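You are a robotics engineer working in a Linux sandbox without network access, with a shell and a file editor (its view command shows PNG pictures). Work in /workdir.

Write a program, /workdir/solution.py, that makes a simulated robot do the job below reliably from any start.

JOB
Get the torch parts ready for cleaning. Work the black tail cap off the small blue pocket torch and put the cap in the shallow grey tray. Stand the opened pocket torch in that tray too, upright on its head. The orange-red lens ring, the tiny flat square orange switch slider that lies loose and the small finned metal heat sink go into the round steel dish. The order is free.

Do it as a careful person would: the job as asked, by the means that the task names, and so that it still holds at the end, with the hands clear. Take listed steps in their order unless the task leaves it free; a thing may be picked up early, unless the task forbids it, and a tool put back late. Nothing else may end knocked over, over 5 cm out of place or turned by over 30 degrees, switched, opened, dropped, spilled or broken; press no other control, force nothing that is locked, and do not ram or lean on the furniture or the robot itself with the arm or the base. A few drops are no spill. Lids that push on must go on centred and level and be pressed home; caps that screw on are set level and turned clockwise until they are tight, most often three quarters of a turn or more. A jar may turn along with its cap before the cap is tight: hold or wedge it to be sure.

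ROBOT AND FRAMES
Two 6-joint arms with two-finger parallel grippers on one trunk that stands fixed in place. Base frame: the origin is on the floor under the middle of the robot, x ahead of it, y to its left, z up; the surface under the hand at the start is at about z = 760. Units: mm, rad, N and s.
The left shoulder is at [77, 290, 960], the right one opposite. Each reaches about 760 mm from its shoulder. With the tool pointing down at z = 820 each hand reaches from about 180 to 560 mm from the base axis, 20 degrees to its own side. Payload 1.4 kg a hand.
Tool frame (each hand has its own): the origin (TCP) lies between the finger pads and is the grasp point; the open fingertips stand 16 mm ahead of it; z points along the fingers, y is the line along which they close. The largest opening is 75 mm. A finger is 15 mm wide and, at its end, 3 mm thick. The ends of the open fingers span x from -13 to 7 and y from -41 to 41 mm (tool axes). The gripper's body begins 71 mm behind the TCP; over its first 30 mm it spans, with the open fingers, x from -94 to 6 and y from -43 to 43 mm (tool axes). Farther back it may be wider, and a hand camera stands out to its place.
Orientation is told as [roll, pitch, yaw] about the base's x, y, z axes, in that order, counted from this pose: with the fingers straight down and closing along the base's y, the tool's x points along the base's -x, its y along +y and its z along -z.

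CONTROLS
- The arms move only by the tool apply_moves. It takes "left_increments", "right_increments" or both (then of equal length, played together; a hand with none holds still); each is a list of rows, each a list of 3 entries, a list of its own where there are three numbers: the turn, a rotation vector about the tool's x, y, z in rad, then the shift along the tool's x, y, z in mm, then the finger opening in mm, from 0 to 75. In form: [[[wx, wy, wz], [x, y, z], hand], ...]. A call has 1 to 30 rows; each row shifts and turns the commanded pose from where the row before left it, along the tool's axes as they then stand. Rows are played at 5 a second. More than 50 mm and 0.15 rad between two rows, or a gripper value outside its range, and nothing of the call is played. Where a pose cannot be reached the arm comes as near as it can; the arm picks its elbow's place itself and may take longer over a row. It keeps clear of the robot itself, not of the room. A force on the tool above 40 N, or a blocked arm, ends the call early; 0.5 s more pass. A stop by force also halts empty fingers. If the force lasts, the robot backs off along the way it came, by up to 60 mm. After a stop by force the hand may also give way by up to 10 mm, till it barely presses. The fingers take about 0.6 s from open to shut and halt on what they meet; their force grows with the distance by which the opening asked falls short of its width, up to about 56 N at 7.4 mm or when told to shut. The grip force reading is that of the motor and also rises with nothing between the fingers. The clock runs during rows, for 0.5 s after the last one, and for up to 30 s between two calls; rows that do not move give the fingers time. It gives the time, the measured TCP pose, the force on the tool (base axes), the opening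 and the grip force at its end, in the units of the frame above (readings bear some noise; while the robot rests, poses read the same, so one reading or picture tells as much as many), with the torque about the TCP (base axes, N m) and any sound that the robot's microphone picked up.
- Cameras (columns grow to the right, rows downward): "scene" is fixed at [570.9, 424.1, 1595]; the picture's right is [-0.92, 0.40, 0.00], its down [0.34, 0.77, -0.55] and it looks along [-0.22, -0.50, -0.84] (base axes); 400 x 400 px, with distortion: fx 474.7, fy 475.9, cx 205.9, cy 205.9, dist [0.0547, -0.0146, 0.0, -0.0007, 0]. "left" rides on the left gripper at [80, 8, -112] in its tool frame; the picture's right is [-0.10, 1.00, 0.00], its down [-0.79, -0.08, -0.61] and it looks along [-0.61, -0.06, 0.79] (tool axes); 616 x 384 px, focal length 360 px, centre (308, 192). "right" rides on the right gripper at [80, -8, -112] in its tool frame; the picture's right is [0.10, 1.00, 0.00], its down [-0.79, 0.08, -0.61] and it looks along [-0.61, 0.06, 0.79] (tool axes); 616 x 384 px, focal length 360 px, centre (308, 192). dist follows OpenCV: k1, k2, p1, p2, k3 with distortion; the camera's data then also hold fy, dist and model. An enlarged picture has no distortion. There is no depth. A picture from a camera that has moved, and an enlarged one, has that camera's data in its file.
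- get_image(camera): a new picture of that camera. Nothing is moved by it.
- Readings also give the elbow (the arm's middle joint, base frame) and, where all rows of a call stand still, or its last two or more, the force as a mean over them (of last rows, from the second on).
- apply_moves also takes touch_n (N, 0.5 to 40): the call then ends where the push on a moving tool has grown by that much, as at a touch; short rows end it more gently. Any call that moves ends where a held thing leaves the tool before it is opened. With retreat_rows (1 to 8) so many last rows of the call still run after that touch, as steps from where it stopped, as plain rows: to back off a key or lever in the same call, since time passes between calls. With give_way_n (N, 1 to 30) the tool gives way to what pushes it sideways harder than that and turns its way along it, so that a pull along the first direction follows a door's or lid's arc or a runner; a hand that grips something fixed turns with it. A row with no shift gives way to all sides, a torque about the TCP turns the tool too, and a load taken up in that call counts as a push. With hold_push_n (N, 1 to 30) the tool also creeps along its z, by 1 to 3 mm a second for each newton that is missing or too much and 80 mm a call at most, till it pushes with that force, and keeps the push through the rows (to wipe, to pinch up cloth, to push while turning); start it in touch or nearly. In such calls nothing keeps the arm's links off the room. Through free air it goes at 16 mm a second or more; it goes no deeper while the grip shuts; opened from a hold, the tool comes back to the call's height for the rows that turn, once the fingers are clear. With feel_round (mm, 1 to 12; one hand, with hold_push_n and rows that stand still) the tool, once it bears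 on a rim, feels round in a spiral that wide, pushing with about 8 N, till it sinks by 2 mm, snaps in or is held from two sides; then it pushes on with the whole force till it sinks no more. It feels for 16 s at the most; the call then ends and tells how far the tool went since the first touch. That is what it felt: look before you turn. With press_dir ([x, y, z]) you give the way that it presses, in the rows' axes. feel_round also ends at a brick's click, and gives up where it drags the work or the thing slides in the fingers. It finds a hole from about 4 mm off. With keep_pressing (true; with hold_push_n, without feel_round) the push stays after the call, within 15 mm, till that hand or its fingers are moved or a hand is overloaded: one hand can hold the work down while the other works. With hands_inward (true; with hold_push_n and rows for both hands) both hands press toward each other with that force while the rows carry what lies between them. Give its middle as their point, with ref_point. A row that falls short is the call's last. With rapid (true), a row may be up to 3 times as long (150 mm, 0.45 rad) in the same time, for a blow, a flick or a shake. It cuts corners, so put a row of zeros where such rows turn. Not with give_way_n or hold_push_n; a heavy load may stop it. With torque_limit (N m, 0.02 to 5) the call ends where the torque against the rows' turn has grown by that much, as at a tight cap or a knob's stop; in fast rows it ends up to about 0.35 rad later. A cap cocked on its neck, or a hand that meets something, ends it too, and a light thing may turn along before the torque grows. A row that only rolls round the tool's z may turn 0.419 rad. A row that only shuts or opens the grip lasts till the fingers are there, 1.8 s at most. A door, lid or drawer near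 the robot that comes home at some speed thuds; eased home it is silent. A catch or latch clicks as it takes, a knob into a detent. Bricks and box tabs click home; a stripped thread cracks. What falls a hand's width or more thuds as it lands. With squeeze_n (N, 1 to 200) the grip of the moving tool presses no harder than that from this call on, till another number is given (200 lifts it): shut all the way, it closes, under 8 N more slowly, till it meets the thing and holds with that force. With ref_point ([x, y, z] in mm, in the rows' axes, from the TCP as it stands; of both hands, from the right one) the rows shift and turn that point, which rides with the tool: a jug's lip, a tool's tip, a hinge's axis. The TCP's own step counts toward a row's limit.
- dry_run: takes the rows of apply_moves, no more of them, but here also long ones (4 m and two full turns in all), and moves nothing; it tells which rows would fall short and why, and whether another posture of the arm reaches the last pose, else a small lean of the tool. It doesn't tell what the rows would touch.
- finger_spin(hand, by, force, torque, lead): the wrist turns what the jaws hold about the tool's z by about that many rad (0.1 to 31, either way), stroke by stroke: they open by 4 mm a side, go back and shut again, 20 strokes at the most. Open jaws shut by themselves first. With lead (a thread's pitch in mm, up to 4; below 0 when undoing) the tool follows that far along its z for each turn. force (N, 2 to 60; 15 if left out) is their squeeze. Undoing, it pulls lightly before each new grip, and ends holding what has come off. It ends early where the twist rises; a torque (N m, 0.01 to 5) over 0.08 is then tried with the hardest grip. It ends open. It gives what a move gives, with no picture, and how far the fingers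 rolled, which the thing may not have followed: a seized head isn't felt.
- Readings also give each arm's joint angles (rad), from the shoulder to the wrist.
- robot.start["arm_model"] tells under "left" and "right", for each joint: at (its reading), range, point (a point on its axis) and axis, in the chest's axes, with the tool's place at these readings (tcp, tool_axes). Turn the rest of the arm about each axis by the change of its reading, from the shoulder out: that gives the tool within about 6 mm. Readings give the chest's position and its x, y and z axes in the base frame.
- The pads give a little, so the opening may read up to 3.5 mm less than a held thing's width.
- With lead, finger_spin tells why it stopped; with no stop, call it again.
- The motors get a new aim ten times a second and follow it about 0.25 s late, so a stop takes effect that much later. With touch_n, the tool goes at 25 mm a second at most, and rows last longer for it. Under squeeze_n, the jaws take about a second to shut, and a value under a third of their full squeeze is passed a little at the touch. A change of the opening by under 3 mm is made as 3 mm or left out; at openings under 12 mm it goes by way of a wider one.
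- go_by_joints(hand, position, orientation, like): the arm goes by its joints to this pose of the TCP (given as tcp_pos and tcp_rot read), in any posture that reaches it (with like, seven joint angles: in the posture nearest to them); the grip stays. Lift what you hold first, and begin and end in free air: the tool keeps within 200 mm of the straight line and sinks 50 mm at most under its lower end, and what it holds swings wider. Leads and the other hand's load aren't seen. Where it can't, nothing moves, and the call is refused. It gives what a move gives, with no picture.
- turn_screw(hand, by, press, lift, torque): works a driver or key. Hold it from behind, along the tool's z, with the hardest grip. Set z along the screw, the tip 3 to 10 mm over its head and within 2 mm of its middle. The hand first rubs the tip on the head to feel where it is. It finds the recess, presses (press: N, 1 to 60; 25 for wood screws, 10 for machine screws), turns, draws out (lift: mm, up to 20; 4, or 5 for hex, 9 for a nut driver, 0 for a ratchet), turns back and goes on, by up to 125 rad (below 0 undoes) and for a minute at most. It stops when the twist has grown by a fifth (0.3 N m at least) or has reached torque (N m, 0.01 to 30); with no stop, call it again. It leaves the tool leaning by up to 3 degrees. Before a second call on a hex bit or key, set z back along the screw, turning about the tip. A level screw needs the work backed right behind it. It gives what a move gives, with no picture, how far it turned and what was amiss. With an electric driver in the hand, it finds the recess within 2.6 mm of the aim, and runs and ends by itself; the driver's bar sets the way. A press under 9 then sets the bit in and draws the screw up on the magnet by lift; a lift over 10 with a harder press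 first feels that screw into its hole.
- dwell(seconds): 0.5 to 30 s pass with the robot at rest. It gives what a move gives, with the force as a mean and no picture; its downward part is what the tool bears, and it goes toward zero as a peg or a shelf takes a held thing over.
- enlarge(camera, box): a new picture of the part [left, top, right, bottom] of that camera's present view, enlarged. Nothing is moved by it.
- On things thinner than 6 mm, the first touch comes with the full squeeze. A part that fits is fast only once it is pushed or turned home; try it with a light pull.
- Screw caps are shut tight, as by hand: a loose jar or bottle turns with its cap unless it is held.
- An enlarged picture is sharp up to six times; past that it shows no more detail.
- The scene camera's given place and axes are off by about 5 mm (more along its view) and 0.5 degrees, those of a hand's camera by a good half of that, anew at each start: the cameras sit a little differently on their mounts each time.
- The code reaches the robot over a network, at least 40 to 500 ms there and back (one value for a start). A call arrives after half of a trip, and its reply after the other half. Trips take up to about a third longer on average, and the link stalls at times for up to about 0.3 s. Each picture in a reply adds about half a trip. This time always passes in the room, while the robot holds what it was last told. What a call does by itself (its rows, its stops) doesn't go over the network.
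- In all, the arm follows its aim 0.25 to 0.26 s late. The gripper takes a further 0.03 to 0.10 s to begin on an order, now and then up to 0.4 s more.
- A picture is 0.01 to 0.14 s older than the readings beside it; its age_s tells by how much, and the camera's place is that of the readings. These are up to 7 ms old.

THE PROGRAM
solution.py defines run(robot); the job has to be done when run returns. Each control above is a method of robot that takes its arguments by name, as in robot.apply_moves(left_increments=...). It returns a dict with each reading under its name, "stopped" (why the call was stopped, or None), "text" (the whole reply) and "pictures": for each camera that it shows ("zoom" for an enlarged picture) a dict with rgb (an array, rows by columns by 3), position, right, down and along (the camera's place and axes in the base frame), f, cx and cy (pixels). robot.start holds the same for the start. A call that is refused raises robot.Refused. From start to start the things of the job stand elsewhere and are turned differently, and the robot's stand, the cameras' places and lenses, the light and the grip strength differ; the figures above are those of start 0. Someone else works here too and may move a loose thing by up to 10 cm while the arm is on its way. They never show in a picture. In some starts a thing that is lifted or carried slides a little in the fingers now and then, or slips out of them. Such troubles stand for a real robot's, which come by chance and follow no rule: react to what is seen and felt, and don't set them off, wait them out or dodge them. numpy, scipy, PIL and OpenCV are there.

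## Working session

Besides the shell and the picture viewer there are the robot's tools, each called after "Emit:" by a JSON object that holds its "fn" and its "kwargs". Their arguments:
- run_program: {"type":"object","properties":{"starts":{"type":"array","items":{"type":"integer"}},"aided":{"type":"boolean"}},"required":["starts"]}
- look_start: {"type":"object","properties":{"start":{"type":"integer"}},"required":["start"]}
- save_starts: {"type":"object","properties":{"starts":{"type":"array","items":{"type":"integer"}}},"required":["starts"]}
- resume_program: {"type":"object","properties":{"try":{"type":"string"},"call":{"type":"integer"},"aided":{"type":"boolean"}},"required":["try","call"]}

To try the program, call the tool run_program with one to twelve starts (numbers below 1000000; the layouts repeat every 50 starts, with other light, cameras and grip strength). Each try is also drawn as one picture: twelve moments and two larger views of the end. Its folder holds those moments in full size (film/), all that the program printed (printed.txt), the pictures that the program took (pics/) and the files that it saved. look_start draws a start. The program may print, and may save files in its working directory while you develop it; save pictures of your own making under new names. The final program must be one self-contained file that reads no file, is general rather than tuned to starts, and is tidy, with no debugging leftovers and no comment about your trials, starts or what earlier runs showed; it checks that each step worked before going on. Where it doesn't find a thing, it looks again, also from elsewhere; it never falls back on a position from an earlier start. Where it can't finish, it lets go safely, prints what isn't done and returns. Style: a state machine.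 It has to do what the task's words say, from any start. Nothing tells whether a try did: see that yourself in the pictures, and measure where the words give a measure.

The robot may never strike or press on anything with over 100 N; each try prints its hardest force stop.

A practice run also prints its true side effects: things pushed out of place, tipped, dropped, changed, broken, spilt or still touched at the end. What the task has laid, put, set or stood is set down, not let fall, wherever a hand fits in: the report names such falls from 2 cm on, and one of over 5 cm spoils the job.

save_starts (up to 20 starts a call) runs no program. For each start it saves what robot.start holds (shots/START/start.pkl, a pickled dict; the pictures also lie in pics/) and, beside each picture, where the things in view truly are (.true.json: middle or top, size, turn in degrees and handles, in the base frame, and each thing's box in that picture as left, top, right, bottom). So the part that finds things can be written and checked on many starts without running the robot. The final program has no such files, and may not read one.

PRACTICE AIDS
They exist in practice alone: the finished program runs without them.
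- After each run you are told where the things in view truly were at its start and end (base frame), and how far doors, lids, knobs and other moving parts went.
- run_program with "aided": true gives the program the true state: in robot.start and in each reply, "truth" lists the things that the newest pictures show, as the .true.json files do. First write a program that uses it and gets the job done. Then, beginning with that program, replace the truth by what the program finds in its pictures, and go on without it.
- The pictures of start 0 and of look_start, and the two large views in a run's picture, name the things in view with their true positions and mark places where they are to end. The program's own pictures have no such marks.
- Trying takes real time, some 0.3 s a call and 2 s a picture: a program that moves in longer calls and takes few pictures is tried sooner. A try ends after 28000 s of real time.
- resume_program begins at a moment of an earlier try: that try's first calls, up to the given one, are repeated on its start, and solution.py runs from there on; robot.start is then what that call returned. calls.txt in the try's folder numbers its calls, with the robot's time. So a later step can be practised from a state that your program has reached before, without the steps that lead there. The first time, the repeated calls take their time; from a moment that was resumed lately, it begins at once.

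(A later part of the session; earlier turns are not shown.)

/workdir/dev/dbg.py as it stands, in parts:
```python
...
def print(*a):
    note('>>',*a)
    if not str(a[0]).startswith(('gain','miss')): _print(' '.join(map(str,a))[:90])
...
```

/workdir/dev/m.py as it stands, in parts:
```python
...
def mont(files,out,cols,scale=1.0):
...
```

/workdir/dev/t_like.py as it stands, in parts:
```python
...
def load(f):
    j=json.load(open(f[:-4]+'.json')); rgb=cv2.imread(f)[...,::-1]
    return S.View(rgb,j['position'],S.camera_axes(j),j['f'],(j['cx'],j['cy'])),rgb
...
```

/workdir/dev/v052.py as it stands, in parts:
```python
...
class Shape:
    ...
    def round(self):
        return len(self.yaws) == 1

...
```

```bash
cd /workdir/dev; cat p4_plan.py; grep -n "class Torch" -A60 p1_view.py | head -150
```

```text
# ---------------------------------------------------------------- choosing how the hand comes in

def filled(corners):
    """Points spread through the hull of these corners."""
    return np.vstack([np.linspace(a, b, 9) for i, a in enumerate(corners) for b in corners[:i]])


FINGER_POINTS = filled(Hand.FINGER)
BODY_POINTS = np.vstack([filled(np.array([[x, y, -71.0] for x in (-94, 6) for y in (-60, 60)])),
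                         filled(np.array([[x, y, z] for x in (60, 96) for y in (-22, 22) for z in (-130.0, -96.0)]))])
TOE = np.array([Fingertips.CORNER, 0.0, Fingertips.END])

# Heights on the torch's axis, and the tool's points that are brought there.
HEAD_GRIP, CAP_GRIP, TWIST_GRIP, BARREL_GRIP = 9.0, 82.0, 79.0, 69.0
HEAD_PAD, TAIL_PAD, TWIST_PAD = np.array([-4.0, 0, 4]), np.array([-3.0, 0, 5]), np.array([-1.0, 0, 16])

# A tool that leans more reaches farther, but sees little of the table and cannot hand the torch over.
FLAT_LEAN = deg(46)

# How a resting thing is taken: the tool's azimuth counted from the thing's own, the width that the fingers meet,
# the point of the thing's floor where they meet it, and by how much they turn it as they shut.
Grip = namedtuple("Grip", "twist width anchor skew", defaults=(np.zeros(3), 0.0))


class Way:
    """A way for a hand to meet a spot: the tool's azimuth and lean, and the tool's point that comes to the spot."""

    def __init__(self, hand, spot, azimuth, lean, point, opening, cost, grip=None):
        self.hand, self.spot, self.azimuth, self.lean, self.point = hand, spot, azimuth, lean, point
        self.opening, self.cost, self.grip = opening, cost, grip

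    def pose(self):
        R = tool_axes(self.azimuth, self.lean)
        return self.spot - R @ self.point, R

    def is_like(self, other):
        return (self.hand is other.hand and flat_distance(self.spot, other.spot) < 35
                and abs(wrapped(self.azimuth - other.azimuth)) < deg(20))

    def within_reach(self, spare):
        p, R = self.pose()
        return self.hand.reaches(p, R, spare) and self.hand.reaches(drawn_back(p, R), R)

    def clearance(self, obstacles):
        """The least gap to other things. A load comes straight down, an empty hand along its fingers."""
        p, R = self.pose()
        finger = FINGER_POINTS + [0, self.opening / 2, 0]
        points = np.vstack([self.point, finger, finger * [1, -1, 1], BODY_POINTS])
        if self.hand.load and not self.grip:
            points = np.vstack([points, self.hand.held.place(self.hand.load.hull)])
        else:
            points = np.vstack([points - UP * back for back in (0, 12, 25, 45, 70)])
        lowest = (p + BODY_POINTS @ R.T)[:, 2].min() - TABLE
        return min([lowest] + [shape.gaps(fit.local(p + points @ R.T)).min() for shape, fit in obstacles])

    def catches(self, obstacles):
        """Whether the fingers would take another thing along as they shut."""
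        p, R = self.pose()
        tips = np.array([[5, y, 14] for y in np.arange(-self.opening / 2, self.opening / 2, 2.0)])
        return any(shape.gaps(fit.local(p + tips @ R.T)).min() < 0.5 for shape, fit in obstacles)


def best_way(ways, obstacles):
    """The cheapest way, with a price on coming near other things or the end of the arm's reach. None if none goes."""
    best, best_cost = None, np.inf
    for way in sorted(ways, key=lambda w: w.cost):
        if way.cost >= best_cost:
            break
        cost = way.cost + 0.3 * max(16 - way.clearance(obstacles), 0) ** 2
        if way.grip and way.catches(obstacles):
            cost += 400
        for spare, price in ((12, 80), (28, 18), (45, 0)):
            if cost + price < best_cost and way.within_reach(spare):
                best, best_cost = way, cost + price
    return best


def tail_grip_point(height, lean):
    """Where the torch's foot lies in the frame of a tool that holds it at this height with this lean."""
    return TAIL_PAD + height * np.array([np.sin(lean), 0, np.cos(lean)])


def toe_point(lean):
    """Where a low thing's foot lies in the frame of a tool whose fingertips stand on the table beside it."""
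    return TOE + 5 * np.cos(2 * lean) * np.array([-np.cos(lean), 0, np.sin(lean)])


def ways_to_tail(hand, torch, fit, cost):
    """Ways to take the standing torch by its upper end."""
    height = CAP_GRIP if torch.capped else BARREL_GRIP
    prices = {lean: abs(lean - 28) if deg(lean) < FLAT_LEAN else 5 * lean - 130 for lean in range(20, 66, 5)}
    return [Way(hand, fit.p, hand.azimuth(fit.p) + deg(side), deg(lean), tail_grip_point(height, deg(lean)),
                Hand.OPEN, cost + price + abs(side) / 3, Grip(0.0, 24.5, UP * height))
            for lean, price in prices.items() for side in range(-45, 46, 15)]


def ways_to_pinch(hand, fit, grips, leans, best_lean, cost):
    """Ways to take a low thing with the fingertips on the table."""
    ways = []
    for grip in grips:
        spot = fit.place(grip.anchor)
        ahead = hand.azimuth(spot)
        side = wrapped(fit.yaw + grip.twist - ahead)
        for lean, room in product(leans, (25, 15) if abs(side) < deg(112) else ()):
            opening = min(grip.width + room + 40 * abs(grip.skew), Hand.OPEN)
            price = abs(lean - best_lean) + 8 * abs(side) + 40 * abs(grip.skew) + 2 * grip.width - room / 2
            ways.append(Way(hand, spot, ahead + side, deg(lean), toe_point(deg(lean)), opening, cost + price, grip))
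    return ways


def ways_to_take(hands, form, fit):
    """Ways to take a resting thing. The first of the hands is the one that should have it."""
    leans, ways = range(10, 51, 5), []
    for hand, cost in zip(hands, (0, 100)):
        if isinstance(form, Torch):
            ways += ways_to_tail(hand, form, fit, cost)
        elif isinstance(form.thing, Torch):
            head, barrel = form.posture.place(np.outer([HEAD_GRIP, form.thing.top - 19], UP)) * [1, 1, 0]
            across = [Grip(deg(end - skew), 25.5, barrel, deg(skew)) for end in (0, 180) for skew in range(-45, 46, 15)]
            ways += ways_to_pinch(hand, fit, across, leans, 28, 130 + cost / 5)
            far_off = [Grip(deg(-skew), 35.0, head, deg(skew)) for skew in range(-45, 46, 15)]
            ways += ways_to_pinch(hand, fit, far_off, (40, 45, 50), 40, 250)
            if hand.side == "left":
                ways += ways_to_pinch(hand, fit, [Grip(0.0, 35.0, head)], (0, 5, 10, 15), 0, 0)
        else:
            twists = deg(np.arange(0, 360, 15 if form.round else 90))
            grips = [Grip(twist, np.ptp(form.hull @ level(twist + np.pi / 2))) for twist in twists]
            ways += ways_to_pinch(hand, fit, grips, leans, 14, cost)
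    if form is SLIDER:  # leaning fingers meet so thin a thing with a corner only, and may shoot it away
        for way in ways:
            way.cost += 1000 * max(way.lean - deg(25), 0)
    return ways


def ways_to_put(hand, spots, leans, best_lean, room, sides=(-30, 0, 30)):
    """Ways to set the load down at these spots, which are given with their costs. Angles are in degrees."""
    points = {lean: hand.resting_point(tool_axes(0, deg(lean))) for lean in leans}
    return [Way(hand, spot, hand.azimuth(spot) + deg(side), deg(lean), points[lean],
                min(hand.load_width + room, Hand.OPEN), cost + abs(lean - best_lean) + abs(side) / 3)
            for (spot, cost), lean, side in product(spots, leans, sides)]


def viewing_pose(hand, place, azimuth, ahead):
    """A pose, as upright as the arm allows, that aims the fingers so many mm short of a place on the table."""
    for lean in deg(np.arange(5, 51, 5)):
        R = tool_axes(azimuth, lean)
        p = drawn_back(place - R @ [-ahead, 0, 0], R, CRUISE + 20)
        if hand.reaches(p, R, 35):
            return p, R
    raise Trouble(f"out of the {hand.side} arm's reach")


156:class Torch(Shape):
157-    """The pocket torch, as a profile turned about its axis: z runs from its head to its tail."""
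158-
159-    HEIGHTS = np.array([0.0, 12.0, 18.5, 32.0, 75.9, 76.0, 92.0])
160-    RADII = np.array([17.5, 17.2, 17.2, 11.8, 12.0, 12.35, 12.35])
161-    BLUE_FROM, BARREL_END, CAP_END, BORE = 12.0, 76.0, 92.0, 8.25
162-
163-    def __init__(self, capped):
164-        self.rings = [circle(r, z, 24) for z, r in zip(self.HEIGHTS, self.RADII)]
165-        super().__init__(self.rings if capped else self.rings[:-1], "blue")
166-        self.capped, self.middle = capped, UP * 42.0
167-
168-    def width(self, z):
169-        return np.interp(z, self.HEIGHTS, self.RADII)
170-
171-    def crosses(self, points, directions, low, high):
172-        """Whether rays from these points pass through the torch between two heights."""
173-        path = points[:, None] + directions[:, None] * np.arange(1.5, 110, 1.5)[None, :, None]
174-        z = path[..., 2]
175-        return ((z > low) & (z < high) & (np.hypot(path[..., 0], path[..., 1]) < self.width(z) - 0.25)).any(axis=1)
176-
177-    def flanks(self, eye, low, high):
178-        z = np.arange(low, high, 1.5)
179-        r, slope = self.width(z), self.width(z + 0.05) * 10 - self.width(z - 0.05) * 10
180-        cosine = (r - slope * (z - eye[2])) / max(np.hypot(*eye[:2]), 1e-6)
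181-        z, r, slope, cosine = (np.tile(v[np.abs(cosine) < 1], 2) for v in (z, r, slope, cosine))
182-        azimuth = heading(eye) + np.arccos(cosine) * np.repeat([1, -1], len(z) // 2)
183-        outward = np.c_[np.cos(azimuth), np.sin(azimuth), np.zeros(len(z))]
184-        return outward * r[:, None] + UP * z[:, None], unit(outward * slope[:, None] + UP), outward
185-
186-    def hoop(self, z, radius, outer_side):
187-        points = circle(radius, z, 60)
188-        outward = unit(points * [1, 1, 0])
189-        return points, np.cross(UP, outward), outward * outer_side[0] + UP * outer_side[1]
190-
191-    def outline(self, eye):
192-        low, high = self.BLUE_FROM, self.BARREL_END
193-        parts = [("blue", self.flanks(eye, low + 1, high - 1), (low, high)),
194-                 ("blue", self.hoop(low, self.width(low), (0, -1)), None),
195-                 ("blue", self.hoop(self.HEIGHTS[2], self.RADII[2], (1, 0)), (0, self.top))]
196-        if self.capped:
197-            parts += [("blue", self.hoop(high, self.RADII[-1], (0, 1)), None),
198-                      ("dark", self.flanks(eye, high + 1.5, self.top - 1), (0, self.top)),
199-                      ("dark", self.hoop(self.top - 0.3, self.RADII[-1] - 0.3, (0, 1)), (0, self.top))]
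200-        else:
201-            parts += [("blue", self.hoop(high, self.width(high - 1), (0, 1)), (0, self.top))]
202-        stretches = []
203-        for channel, (points, tangents, outward), backdrop in parts:
204-            sight = unit(points - eye)
205-            keep = ~self.crosses(points, -sight, 0, self.top)
206-            if backdrop:
207-                keep &= ~self.crosses(points, sight, *backdrop)
208-            else:
209-                keep &= np.sum(unit(points * [1, 1, 0]) * sight, axis=1) < -0.15
210-            stretches.append((channel, points[keep], tangents[keep], outward[keep]))
211-        if not self.capped and eye[2] > high + 0.3 * np.hypot(*eye[:2]):
212-            stretches.append(("dark", *self.hoop(high, self.BORE, (1, 0))))
213-        return stretches
214-
215-    def patches(self, eye):
216-        bands = [(np.vstack(self.rings[i:i + 2]), 0 < i < 4) for i in (0, 1, 2, 3) + ((5,) if self.capped else ())]
```

```bash
cd /workdir/dev; cat m.py; cd ../runs/052_start197/pics; python3 - <<'E'
import glob,json
for f in sorted(glob.glob('*.json')):
    j=json.load(open(f))
    if j['position'][2]<1250: print(f[:-5],[round(x) for x in j['position']],end=' | ')
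E
```

```text
import cv2,sys,numpy as np
def mont(files,out,cols,scale=1.0):
    ims=[cv2.imread(f) if isinstance(f,str) else f for f in files]
    h=max(i.shape[0] for i in ims);w=max(i.shape[1] for i in ims)
    rows=(len(ims)+cols-1)//cols
    M=np.zeros((rows*h,cols*w,3),np.uint8)
    for k,i in enumerate(ims):
        M[k//cols*h:k//cols*h+i.shape[0],k%cols*w:k%cols*w+i.shape[1]]=i
        if isinstance(files[k],str): cv2.putText(M,files[k].split('/')[-1][:-4],(k%cols*w+2,k//cols*h+14),0,.5,(0,255,0),1)
    if scale!=1: M=cv2.resize(M,None,fx=scale,fy=scale,interpolation=cv2.INTER_AREA if scale<1 else cv2.INTER_CUBIC)
    cv2.imwrite(out,M)
if __name__=='__main__':
    mont(sys.argv[4:],sys.argv[1],int(sys.argv[2]),float(sys.argv[3]))
000_left [185, 74, 1104] | 000_right [226, -143, 1129] | 001_zoom [185, 74, 1104] | 002_zoom [226, -143, 1129] | 036_zoom [423, -134, 965] | 039_zoom [464, -111, 926] | 042_zoom [474, -104, 899] | 081_zoom [307, 76, 957] | 085_zoom [354, 99, 906] | 088_zoom [357, 98, 902] | 093_zoom [387, 81, 845] | 104_zoom [382, 74, 846] | 154_zoom [430, 153, 1003] | 157_zoom [434, 148, 940] | 160_zoom [434, 149, 941] | 167_zoom [435, 143, 882] | 177_zoom [434, 136, 883] | 215_left [218, 138, 1112] | 216_zoom [218, 138, 1112] | 217_zoom [218, 138, 1112] | 222_zoom [437, 42, 999] | 225_zoom [458, 62, 925] | 228_zoom [460, 65, 894] | 234_zoom [462, 68, 872] | 244_zoom [460, 66, 872] | 250_zoom [392, 156, 995] | 253_zoom [449, 140, 914] | 264_zoom [388, 159, 1002] | 265_zoom [388, 159, 1002] | 281_zoom [432, 286, 984] | 284_zoom [455, 282, 930] | 287_zoom [465, 276, 900] | 292_zoom [471, 268, 864] | 298_zoom [392, 162, 996] | 301_zoom [445, 140, 926] | 312_zoom [387, 158, 1004] | 313_zoom [387, 158, 1004] | 336_zoom [258, 1, 987] | 339_zoom [284, -4, 930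] | 342_zoom [291, -5, 907] | 368_zoom [292, 17, 958] | 371_zoom [322, -8, 903] | 374_zoom [332, -22, 876] | 379_zoom [342, -38, 840] | 384_zoom [386, 155, 993] | 388_zoom [450, 142, 931] | 398_zoom [387, 159, 1006] | 399_zoom [387, 159, 1006] | 420_zoom [435, 137, 1012] | 423_zoom [443, 136, 949] | 427_zoom [440, 138, 950] | 432_zoom [442, 135, 890] | 440_zoom [382, -258, 898] | 443_zoom [330, -144, 1015] | 445_zoom [346, -136, 998] | 447_zoom [353, -124, 990] | 454_zoom [355, -123, 985] | 459_zoom [356, -123, 988] | 467_zoom [359, -122, 987] | 470_zoom [359, -128, 989] | 476_zoom [452, -257, 979] | 479_zoom [308, -334, 1022] | 482_zoom [343, -307, 947] | 491_zoom [346, -305, 920] | 496_zoom [387, -242, 905] | 498_zoom [398, -204, 873] | 503_zoom [410, -179, 871] | 510_zoom [311, -310, 1018] | 511_zoom [311, -310, 1018] | 513_zoom [383, -344, 949] | 515_zoom [382, -344, 948] | 522_zoom [388, -347, 938] | 
```

```bash
cd /workdir/runs/052_start197/pics; python3 /workdir/dev/m.py /tmp/a.png 5 0.6 036_zoom.png 042_zoom.png 081_zoom.png 088_zoom.png 093_zoom.png 104_zoom.png 154_zoom.png 160_zoom.png 167_zoom.png 177_zoom.png 215_left.png 420_zoom.png 427_zoom.png 432_zoom.png 440_zoom.png 443_zoom.png 447_zoom.png 479_zoom.png 498_zoom.png 522_zoom.png
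```

```text
(no output)
```

View /tmp/a.png

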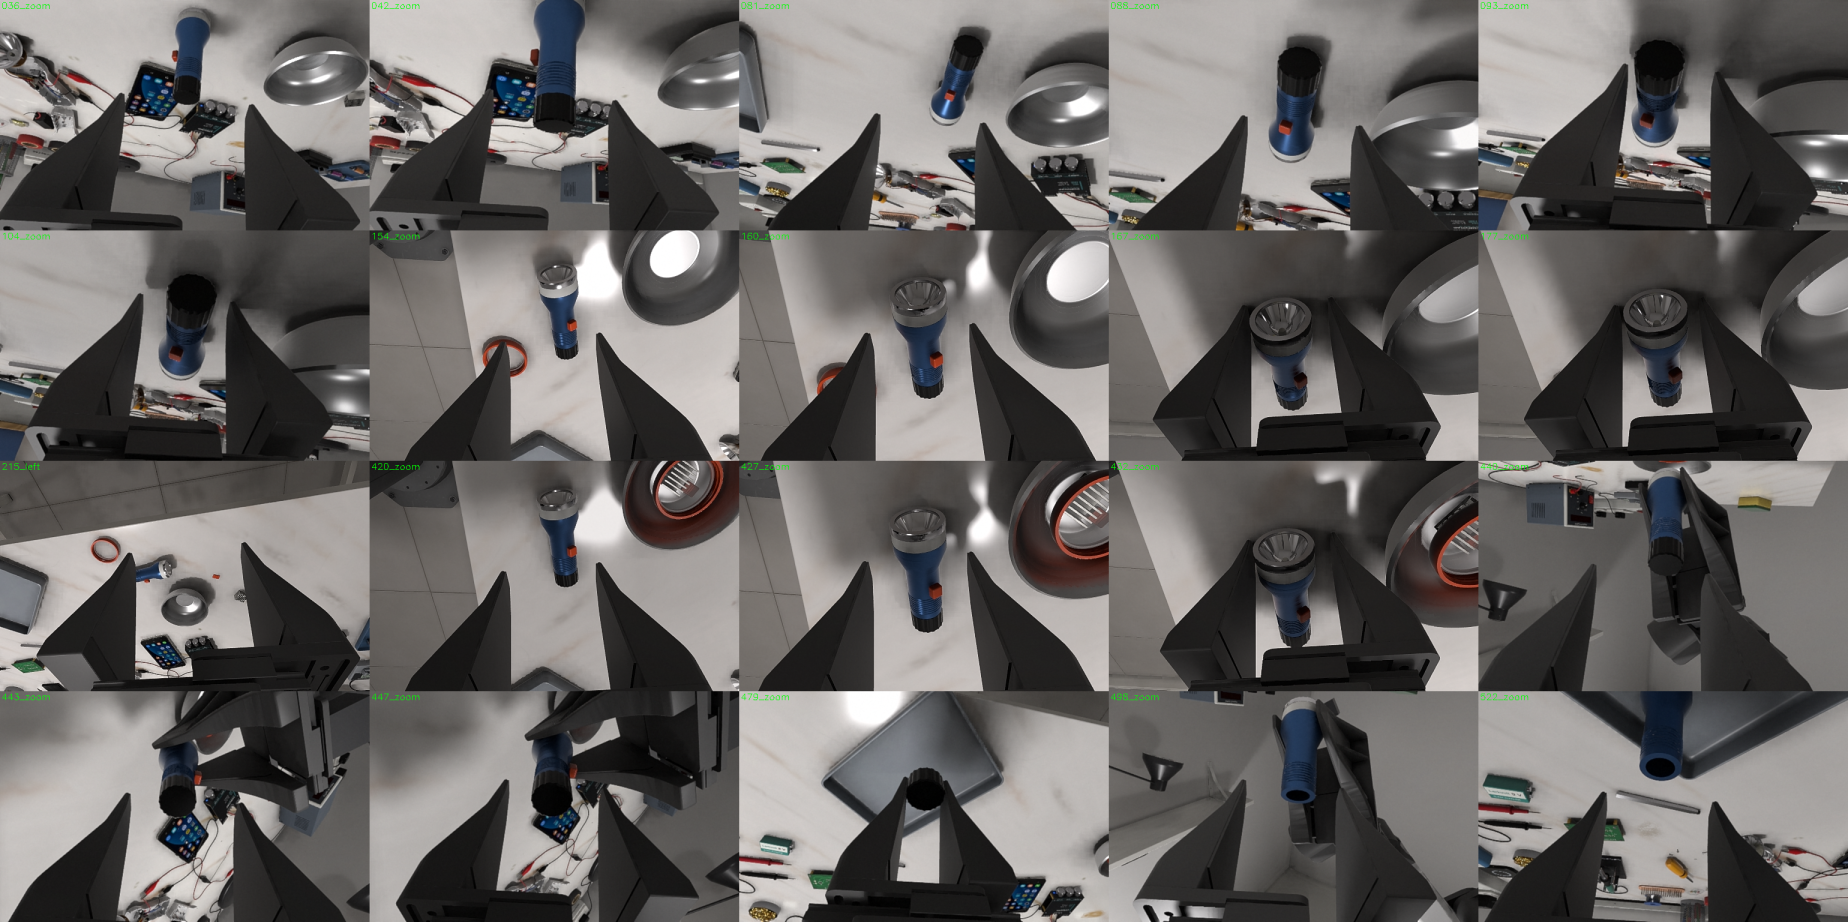

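```bash
cd /workdir/runs/052_start197/pics; python3 - <<'E'
import cv2,numpy as np,sys
sys.path.insert(0,'/workdir/dev'); import m
ims=[]
for f,(cx,cy) in [('036',(310,90)),('042',(300,120)),('081',(350,140)),('088',(310,180)),('154',(310,135)),('160',(305,190)),('420',(315,130)),('427',(305,190))]:
    im=cv2.imread(f+'_zoom.png'); im=cv2.copyMakeBorder(im,150,150,150,150,0)
    c=im[cy+150-120:cy+150+120,cx+150-75:cx+150+75]
    c=cv2.resize(c,None,fx=3,fy=3,interpolation=cv2.INTER_CUBIC); c=np.clip(c*1.5,0,255).astype(np.uint8)
    cv2.putText(c,f,(5,20),0,.7,(0,255,0),2); ims.append(c)
m.mont(ims,'/tmp/a.png',4)
E
sed -n 88,104p ../calls.txt >/dev/null; ls /workdir/runs/052_start197; grep -n "switch" /workdir/shots/*/pics/*scene.true.json | head -2; python3 - <<'E'
import json,glob
f=sorted(glob.glob('/workdir/shots/0/pics/*scene*.true.json'))[0]
j=json.load(open(f))
for t in (j if isinstance(j,list) else j.get('things',j)):
    if 'torch' in json.dumps(t): print(t)
E
```

```text
calls.txt
film
film.png
pics
printed.txt
solution.py
/workdir/shots/0/pics/000_scene.true.json:1:{"time_s": 0.0, "things": [{"name": "pocket torch", "centre": [549.0, -33.0, 798.0], "size": [35.0, 35.0, 76.0], "yaw": 179.0, "tilt": 0, "foot_top_z": [760.0, 836.0], "box": [112, 239, 132, 266]}, {"name": "parts tray", "top": [455.0, -217.0, 764.0], "size": [194.0, 144.0], "yaw": -167.0}, {"name": "lens ring", "centre": [390.0, 46.0, 765.0], "size": [51.0, 49.0, 11.0], "yaw": 26.0, "tilt": 0, "foot_top_z": [760.0, 771.0], "box": [200, 248, 227, 273]}, {"name": "steel dish", "centre": [531.0, 181.0, 781.0], "size": [100.0, 98.0, 41.0], "yaw": 92.0, "tilt": 0, "foot_top_z": [760.0, 801.0], "box": [140, 319, 200, 378]}, {"name": "switch cap", "centre": [480.0, 33.0, 761.0], "size": [14.0, 9.0, 3.0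], "yaw": 169.0, "tilt": 0, "foot_top_z": [760.0, 763.0], "box": [165, 270, 172, 275]}, {"name": "used heat sink", "centre": [470.0, 100.0, 766.0], "size": [22.0, 20.0, 13.0], "yaw": 70.0, "tilt": 0, "foot_top_z": [760.0, 773.0], "box": [180, 292, 192, 307]}, {"name": "parts tray", "centre": [455.0, -217.0, 772.0], "size": [200.0, 150.0, 25.0], "yaw": -167.0, "tilt": 0, "foot_top_z": [760.0, 785.0], "box": [81, 128, 193, 218]}, {"name": "torch tail cap", "centre": [549.0, -33.0, 844.0], "size": [25.0, 25.0, 16.0], "yaw": 179.0, "tilt": 0, "foot_top_z": [836.0, 852.0], "box": [110, 229, 125, 245]}, {"name": "pocket torch switch", "centre": [549.0, -18.0, 802.0], "handles": [[549.0, -16.0, 802.0]], "moves": "slides", "axis": [0.0, 0.0, 1.0], "now": -0.0, "shut_open": [0.0, 6.0]}, {"name": "treble knob", "centre": [649.0, 102.0, 771.0], "handles": [[648.0, 102.0, 771.0]], "moves": "turns", "axis": [0.98, 0.22, 0.0], "pivot": [656.0, 103.0, 771.0], "now": 50.0, "shut_open": [-135.0, 135.0], "box": [87, 333, 98, 344]}, {"name": "bass knob", "centre": [654.0, 83.0, 771.0], "handles": [[652.0, 83.0, 771.0]], "moves": "turns", "axis": [0.98, 0.22, 0.0], "pivot": [660.0, 85.0, 771.0], "now": -0.0, "shut_open": [-135.0, 135.0], "box": [81, 324, 92, 336]}, {"name": "volume knob", "centre": [658.0, 64.0, 771.0], "handles": [[657.0, 64.0, 771.0]], "moves": "turns", "axis": [0.98, 0.22, 0.0], "pivot": [664.0, 66.0, 771.0], "now": 70.0, "shut_open": [0.0, 270.0], "box": [76, 316, 87, 327]}, {"name": "stylus", "centre": [620.0, -351.0, 764.0], "size": [111.0, 8.0, 7.0], "yaw": 75.0, "tilt": 0, "foot_top_z": [760.0, 767.0], "box": [47, 135, 53, 173]}]}
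/workdir/shots/1/pics/000_scene.true.json:1:{"time_s": 0.0, "things": [{"name": "pocket torch", "centre": [635.0, -140.0, 798.0], "size": [35.0, 35.0, 76.0], "yaw": -91.0, "tilt": 0, "foot_top_z": [760.0, 836.0], "box": [172, 262, 188, 288]}, {"name": "parts tray", "top": [590.0, -349.0, 764.0], "size": [194.0, 144.0], "yaw": -101.0}, {"name": "lens ring", "centre": [478.0, -7.0, 765.0], "size": [51.0, 49.0, 11.0], "yaw": 43.0, "tilt": 0, "foot_top_z": [760.0, 771.0], "box": [244, 233, 265, 251]}, {"name": "steel dish", "centre": [610.0, -4.0, 781.0], "size": [100.0, 98.0, 41.0], "yaw": 125.0, "tilt": 0, "foot_top_z": [760.0, 801.0], "box": [219, 259, 266, 302]}, {"name": "switch cap", "centre": [417.0, 55.0, 761.0], "size": [14.0, 9.0, 3.0], "yaw": -24.0, "tilt": 0, "foot_top_z": [760.0, 763.0]}, {"name": "used heat sink", "centre": [600.0, 125.0, 766.0], "size": [22.0, 20.0, 13.0], "yaw": 173.0, "tilt": 0, "foot_top_z": [760.0, 773.0], "box": [294, 292, 308, 307]}, {"name": "torch tail cap", "centre": [635.0, -140.0, 844.0], "size": [25.0, 25.0, 16.0], "yaw": -91.0, "tilt": 0, "foot_top_z": [836.0, 852.0], "box": [172, 251, 184, 265]}, {"name": "pocket torch switch", "centre": [620.0, -140.0, 802.0], "handles": [[618.0, -140.0, 802.0]], "moves": "slides", "axis": [0.0, 0.0, 1.0], "now": -0.0, "shut_open": [0.0, 6.0]}, {"name": "parts tray", "centre": [590.0, -349.0, 772.0], "size": [200.0, 150.0, 25.0], "yaw": -101.0, "tilt": 0, "foot_top_z": [760.0, 785.0], "box": [51, 203, 156, 281]}]}
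{'name': 'pocket torch', 'centre': [549.0, -33.0, 798.0], 'size': [35.0, 35.0, 76.0], 'yaw': 179.0, 'tilt': 0, 'foot_top_z': [760.0, 836.0], 'box': [112, 239, 132, 266]}
{'name': 'torch tail cap', 'centre': [549.0, -33.0, 844.0], 'size': [25.0, 25.0, 16.0], 'yaw': 179.0, 'tilt': 0, 'foot_top_z': [836.0, 852.0], 'box': [110, 229, 125, 245]}
{'name': 'pocket torch switch', 'centre': [549.0, -18.0, 802.0], 'handles': [[549.0, -16.0, 802.0]], 'moves': 'slides', 'axis': [0.0, 0.0, 1.0], 'now': -0.0, 'shut_open': [0.0, 6.0]}
```

View /tmp/a.png

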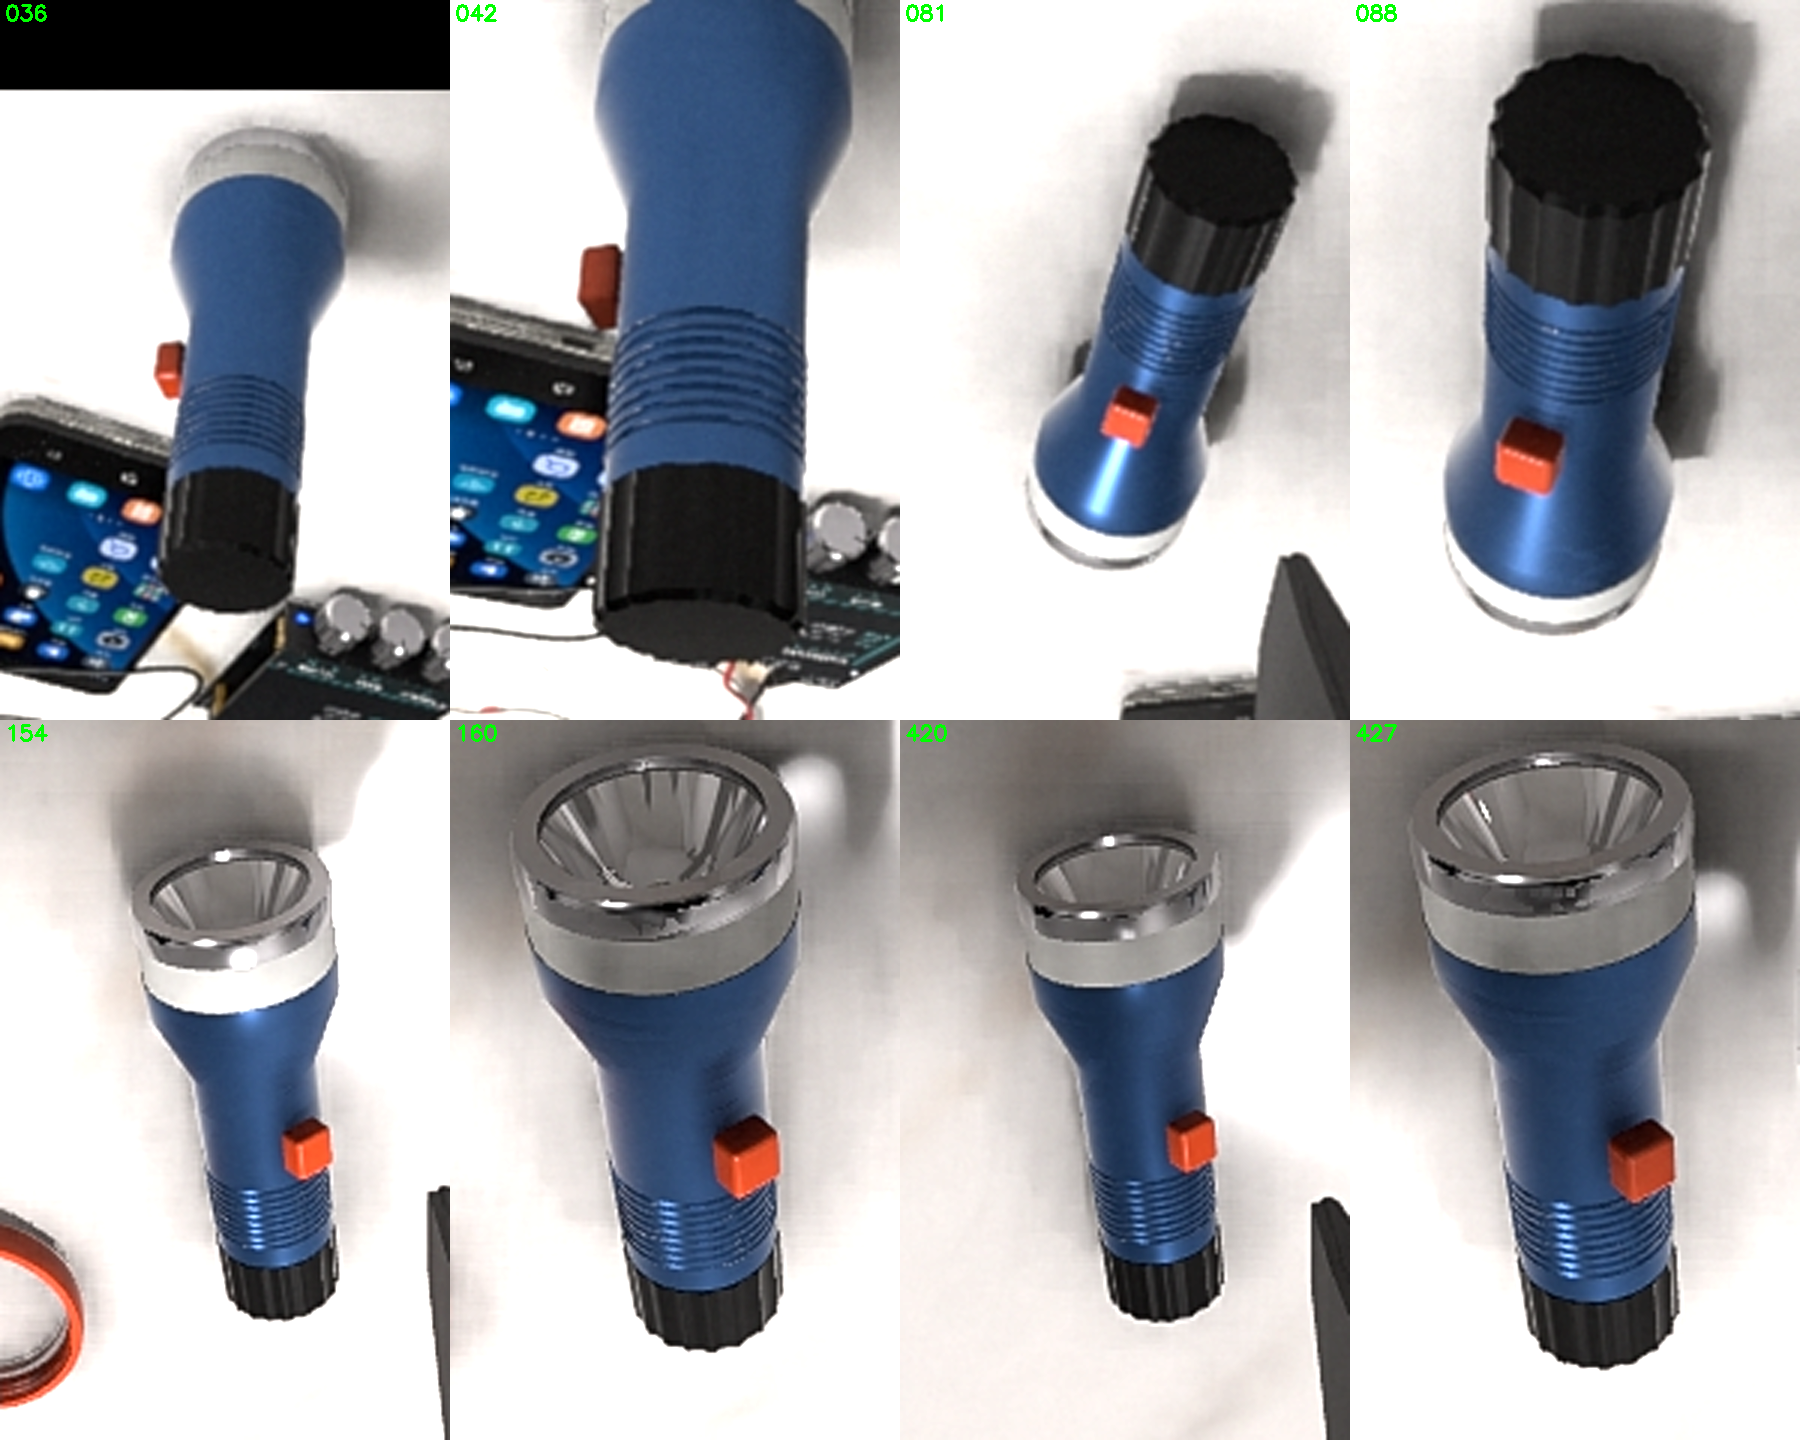

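```bash
cd /workdir/dev; cat t_176.py | head -50; grep -n "^def \|^class \|    def " p1_view.py p3_scene.py; cat ../runs/052_start197/pics/160_zoom.json
```

```text
import sys,glob,json,pickle,importlib.util,numpy as np,cv2
sys.path.insert(0,'/workdir'); from solution import *
d='/workdir/runs/%s/pics/'%sys.argv[1]
def pic(f):
    j=json.load(open(f[:-4]+'.json')); j['rgb']=cv2.imread(f)[:,:,::-1].copy(); return j
P=sorted(glob.glob(d+'*.png'),key=lambda f:int(f.split('/')[-1].split('_')[0]))
first=[f for f in P if f.endswith('_scene.png')]
class Rg:
    start={'pictures':{'scene':pic(first[0])}}
    def picture(s,c,box=None): s.i+=1; return pic(P[s.i-1])
rig=Rg(); ov=Overview(rig); crops=[]
for f in first:
    n=int(f.split('/')[-1][:3])
    if n<int(sys.argv[2]): continue
    rig.i=P.index(f); v=ov.look(); out=[]
    t=find_thing(ov,v,FORMS[TRAY],0.3); out.append('tray '+('%s %.2f'%(t[1].p[:2].round(),t[1].support) if t else '-'))
    for form in FORMS[OPEN_TORCH]:
        fit=locate(v,form,Fit(AREA_MIDDLE),(AREA_HIGH-AREA_LOW)/2,0.3)
        out.append('%s %.2f'%(fit.p[:2].round(),fit.support) if fit else '-')
    print(n,*out,sep=' | ')
    c=np.int32(v.project([556,-179,790])); crops.append(np.uint8(np.clip(v.rgb,0,255))[max(c[1]-70,0):c[1]+70,max(c[0]-70,0):c[0]+70,::-1].copy())
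import m; m.mont(crops[:4],'/tmp/t176.png',4,1.3)
p1_view.py:3:class View:
p1_view.py:6:    def __init__(self, rgb, eye, axes, f, centre, usable=None):
p1_view.py:20:    def balanced(self, rgb):
p1_view.py:30:    def project(self, points):
p1_view.py:34:    def ray(self, pixel):
p1_view.py:38:    def at_height(self, pixel, z):
p1_view.py:42:    def pixels_per_mm(self, point):
p1_view.py:46:    def sample(image, pixels):
p1_view.py:49:    def shows(self, pixels):
p1_view.py:52:    def hide(self, shape, fit):
p1_view.py:58:    def find_edges(self, pixels, outward, channel, reach):
p1_view.py:78:def camera_axes(picture):
p1_view.py:84:def along_polygon(corners, spacing):
p1_view.py:94:class Shape:
p1_view.py:97:    def __init__(self, hull, channel, yaws=(0.0,)):
p1_view.py:105:    def round(self):
p1_view.py:108:    def gaps(self, points):
p1_view.py:114:class Solid(Shape):
p1_view.py:117:    def __init__(self, hull, channel, spacing, yaws=(0.0,)):
p1_view.py:121:    def silhouette(self, eye):
p1_view.py:126:    def outline(self, eye):
p1_view.py:131:    def patches(self, eye):
p1_view.py:136:class Ring(Solid):
p1_view.py:139:    def __init__(self, outer, inner, height):
p1_view.py:144:    def outline(self, eye):
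p1_view.py:148:    def patches(self, eye):
p1_view.py:156:class Torch(Shape):
p1_view.py:163:    def __init__(self, capped):
p1_view.py:168:    def width(self, z):
p1_view.py:171:    def crosses(self, points, directions, low, high):
p1_view.py:177:    def flanks(self, eye, low, high):
p1_view.py:186:    def hoop(self, z, radius, outer_side):
p1_view.py:191:    def outline(self, eye):
p1_view.py:215:    def patches(self, eye):
p1_view.py:222:class Vessel(Solid):
p1_view.py:227:    def __init__(self, outer, inner, floor, wall, yaws):
p1_view.py:233:    def holds(self, points):
p1_view.py:238:    def gaps(self, points):
p1_view.py:244:    def outline(self, eye):
p1_view.py:253:class HeatSink(Shape):
p1_view.py:259:    def __init__(self):
p1_view.py:266:        def border(*corners):
p1_view.py:277:    def gap_ends(self, eye):
p1_view.py:283:    def outline(self, eye):
p1_view.py:297:class Tipped(Shape):
p1_view.py:300:    def __init__(self, thing, rotation, yaws):
p1_view.py:307:    def grain(self):
p1_view.py:310:    def gaps(self, points):
p1_view.py:313:    def outline(self, eye):
p1_view.py:317:    def patches(self, eye):
p1_view.py:322:class Fingertips:
p1_view.py:329:    def __init__(self, opening):
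p1_view.py:332:    def outline(self, eye):
p1_view.py:363:def edge_residuals(view, shape, fit, reach):
p1_view.py:383:def refine(view, shape, guess, spread, reach_mm=4.0, prior=None):
p1_view.py:407:def painted(view, shape, fit):
p1_view.py:416:def colour_match(view, shape, fit):
p1_view.py:425:def moved_to_pixel(view, shape, fit, pixel, on_table):
p1_view.py:435:def centred_on_colour(view, shape, fit, within_mm, on_table):
p1_view.py:450:def find_coloured(view, shape, guess, spread, within_mm, on_table=True):
p1_view.py:476:def find_by_edges(view, shape, guess, spread):
p1_view.py:484:class Plan:
p1_view.py:487:    def __init__(self, view, frame, half, grain):
p1_view.py:501:    def place(self, cell):
p1_view.py:504:    def cast(self, points):
p1_view.py:510:    def match(self, shape, fit, within_mm, unseen_cost):
p1_view.py:532:def find_outlined(view, shape, guess, within_mm, yaws, unseen_cost):
p1_view.py:542:def plan_across(view, shape, fit, within_mm):
p1_view.py:548:def find_by_size(view, shape, guess, within_mm, height_doubt):
p1_view.py:559:def settled(view, shape, seed):
p1_view.py:568:def locate(view, shape, guess, within_mm, height_doubt, known=False):
p3_scene.py:7:class Overview:
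p3_scene.py:12:    def __init__(self, rig):
p3_scene.py:18:    def view_of(picture):
p3_scene.py:22:    def look(self, at=None, radius=0.0):
p3_scene.py:30:    def mosaic(self):
p3_scene.py:55:def table_edge(view):
p3_scene.py:63:def likely_spots(view, shape):
p3_scene.py:73:    def mean(image, radii):
p3_scene.py:76:    def around(image):
p3_scene.py:84:def is_loose_slider(view, fit):
p3_scene.py:95:def find_thing(camera, view, forms, height_doubt):
p3_scene.py:98:    def best_of(picture, guess, within, least):
p3_scene.py:119:def cap_darkness(view, torch):
p3_scene.py:127:def shows_in_dish(view, part, dish):
{"position": [433.8, 149.0, 941.1], "right": [0.984, 0.1782, 0.0074], "down": [0.1266, -0.7271, 0.6748], "along": [0.1255, -0.6631, -0.738], "f": 486.5, "cx": 297.9, "cy": 227.2, "age_s": 0.025}
```

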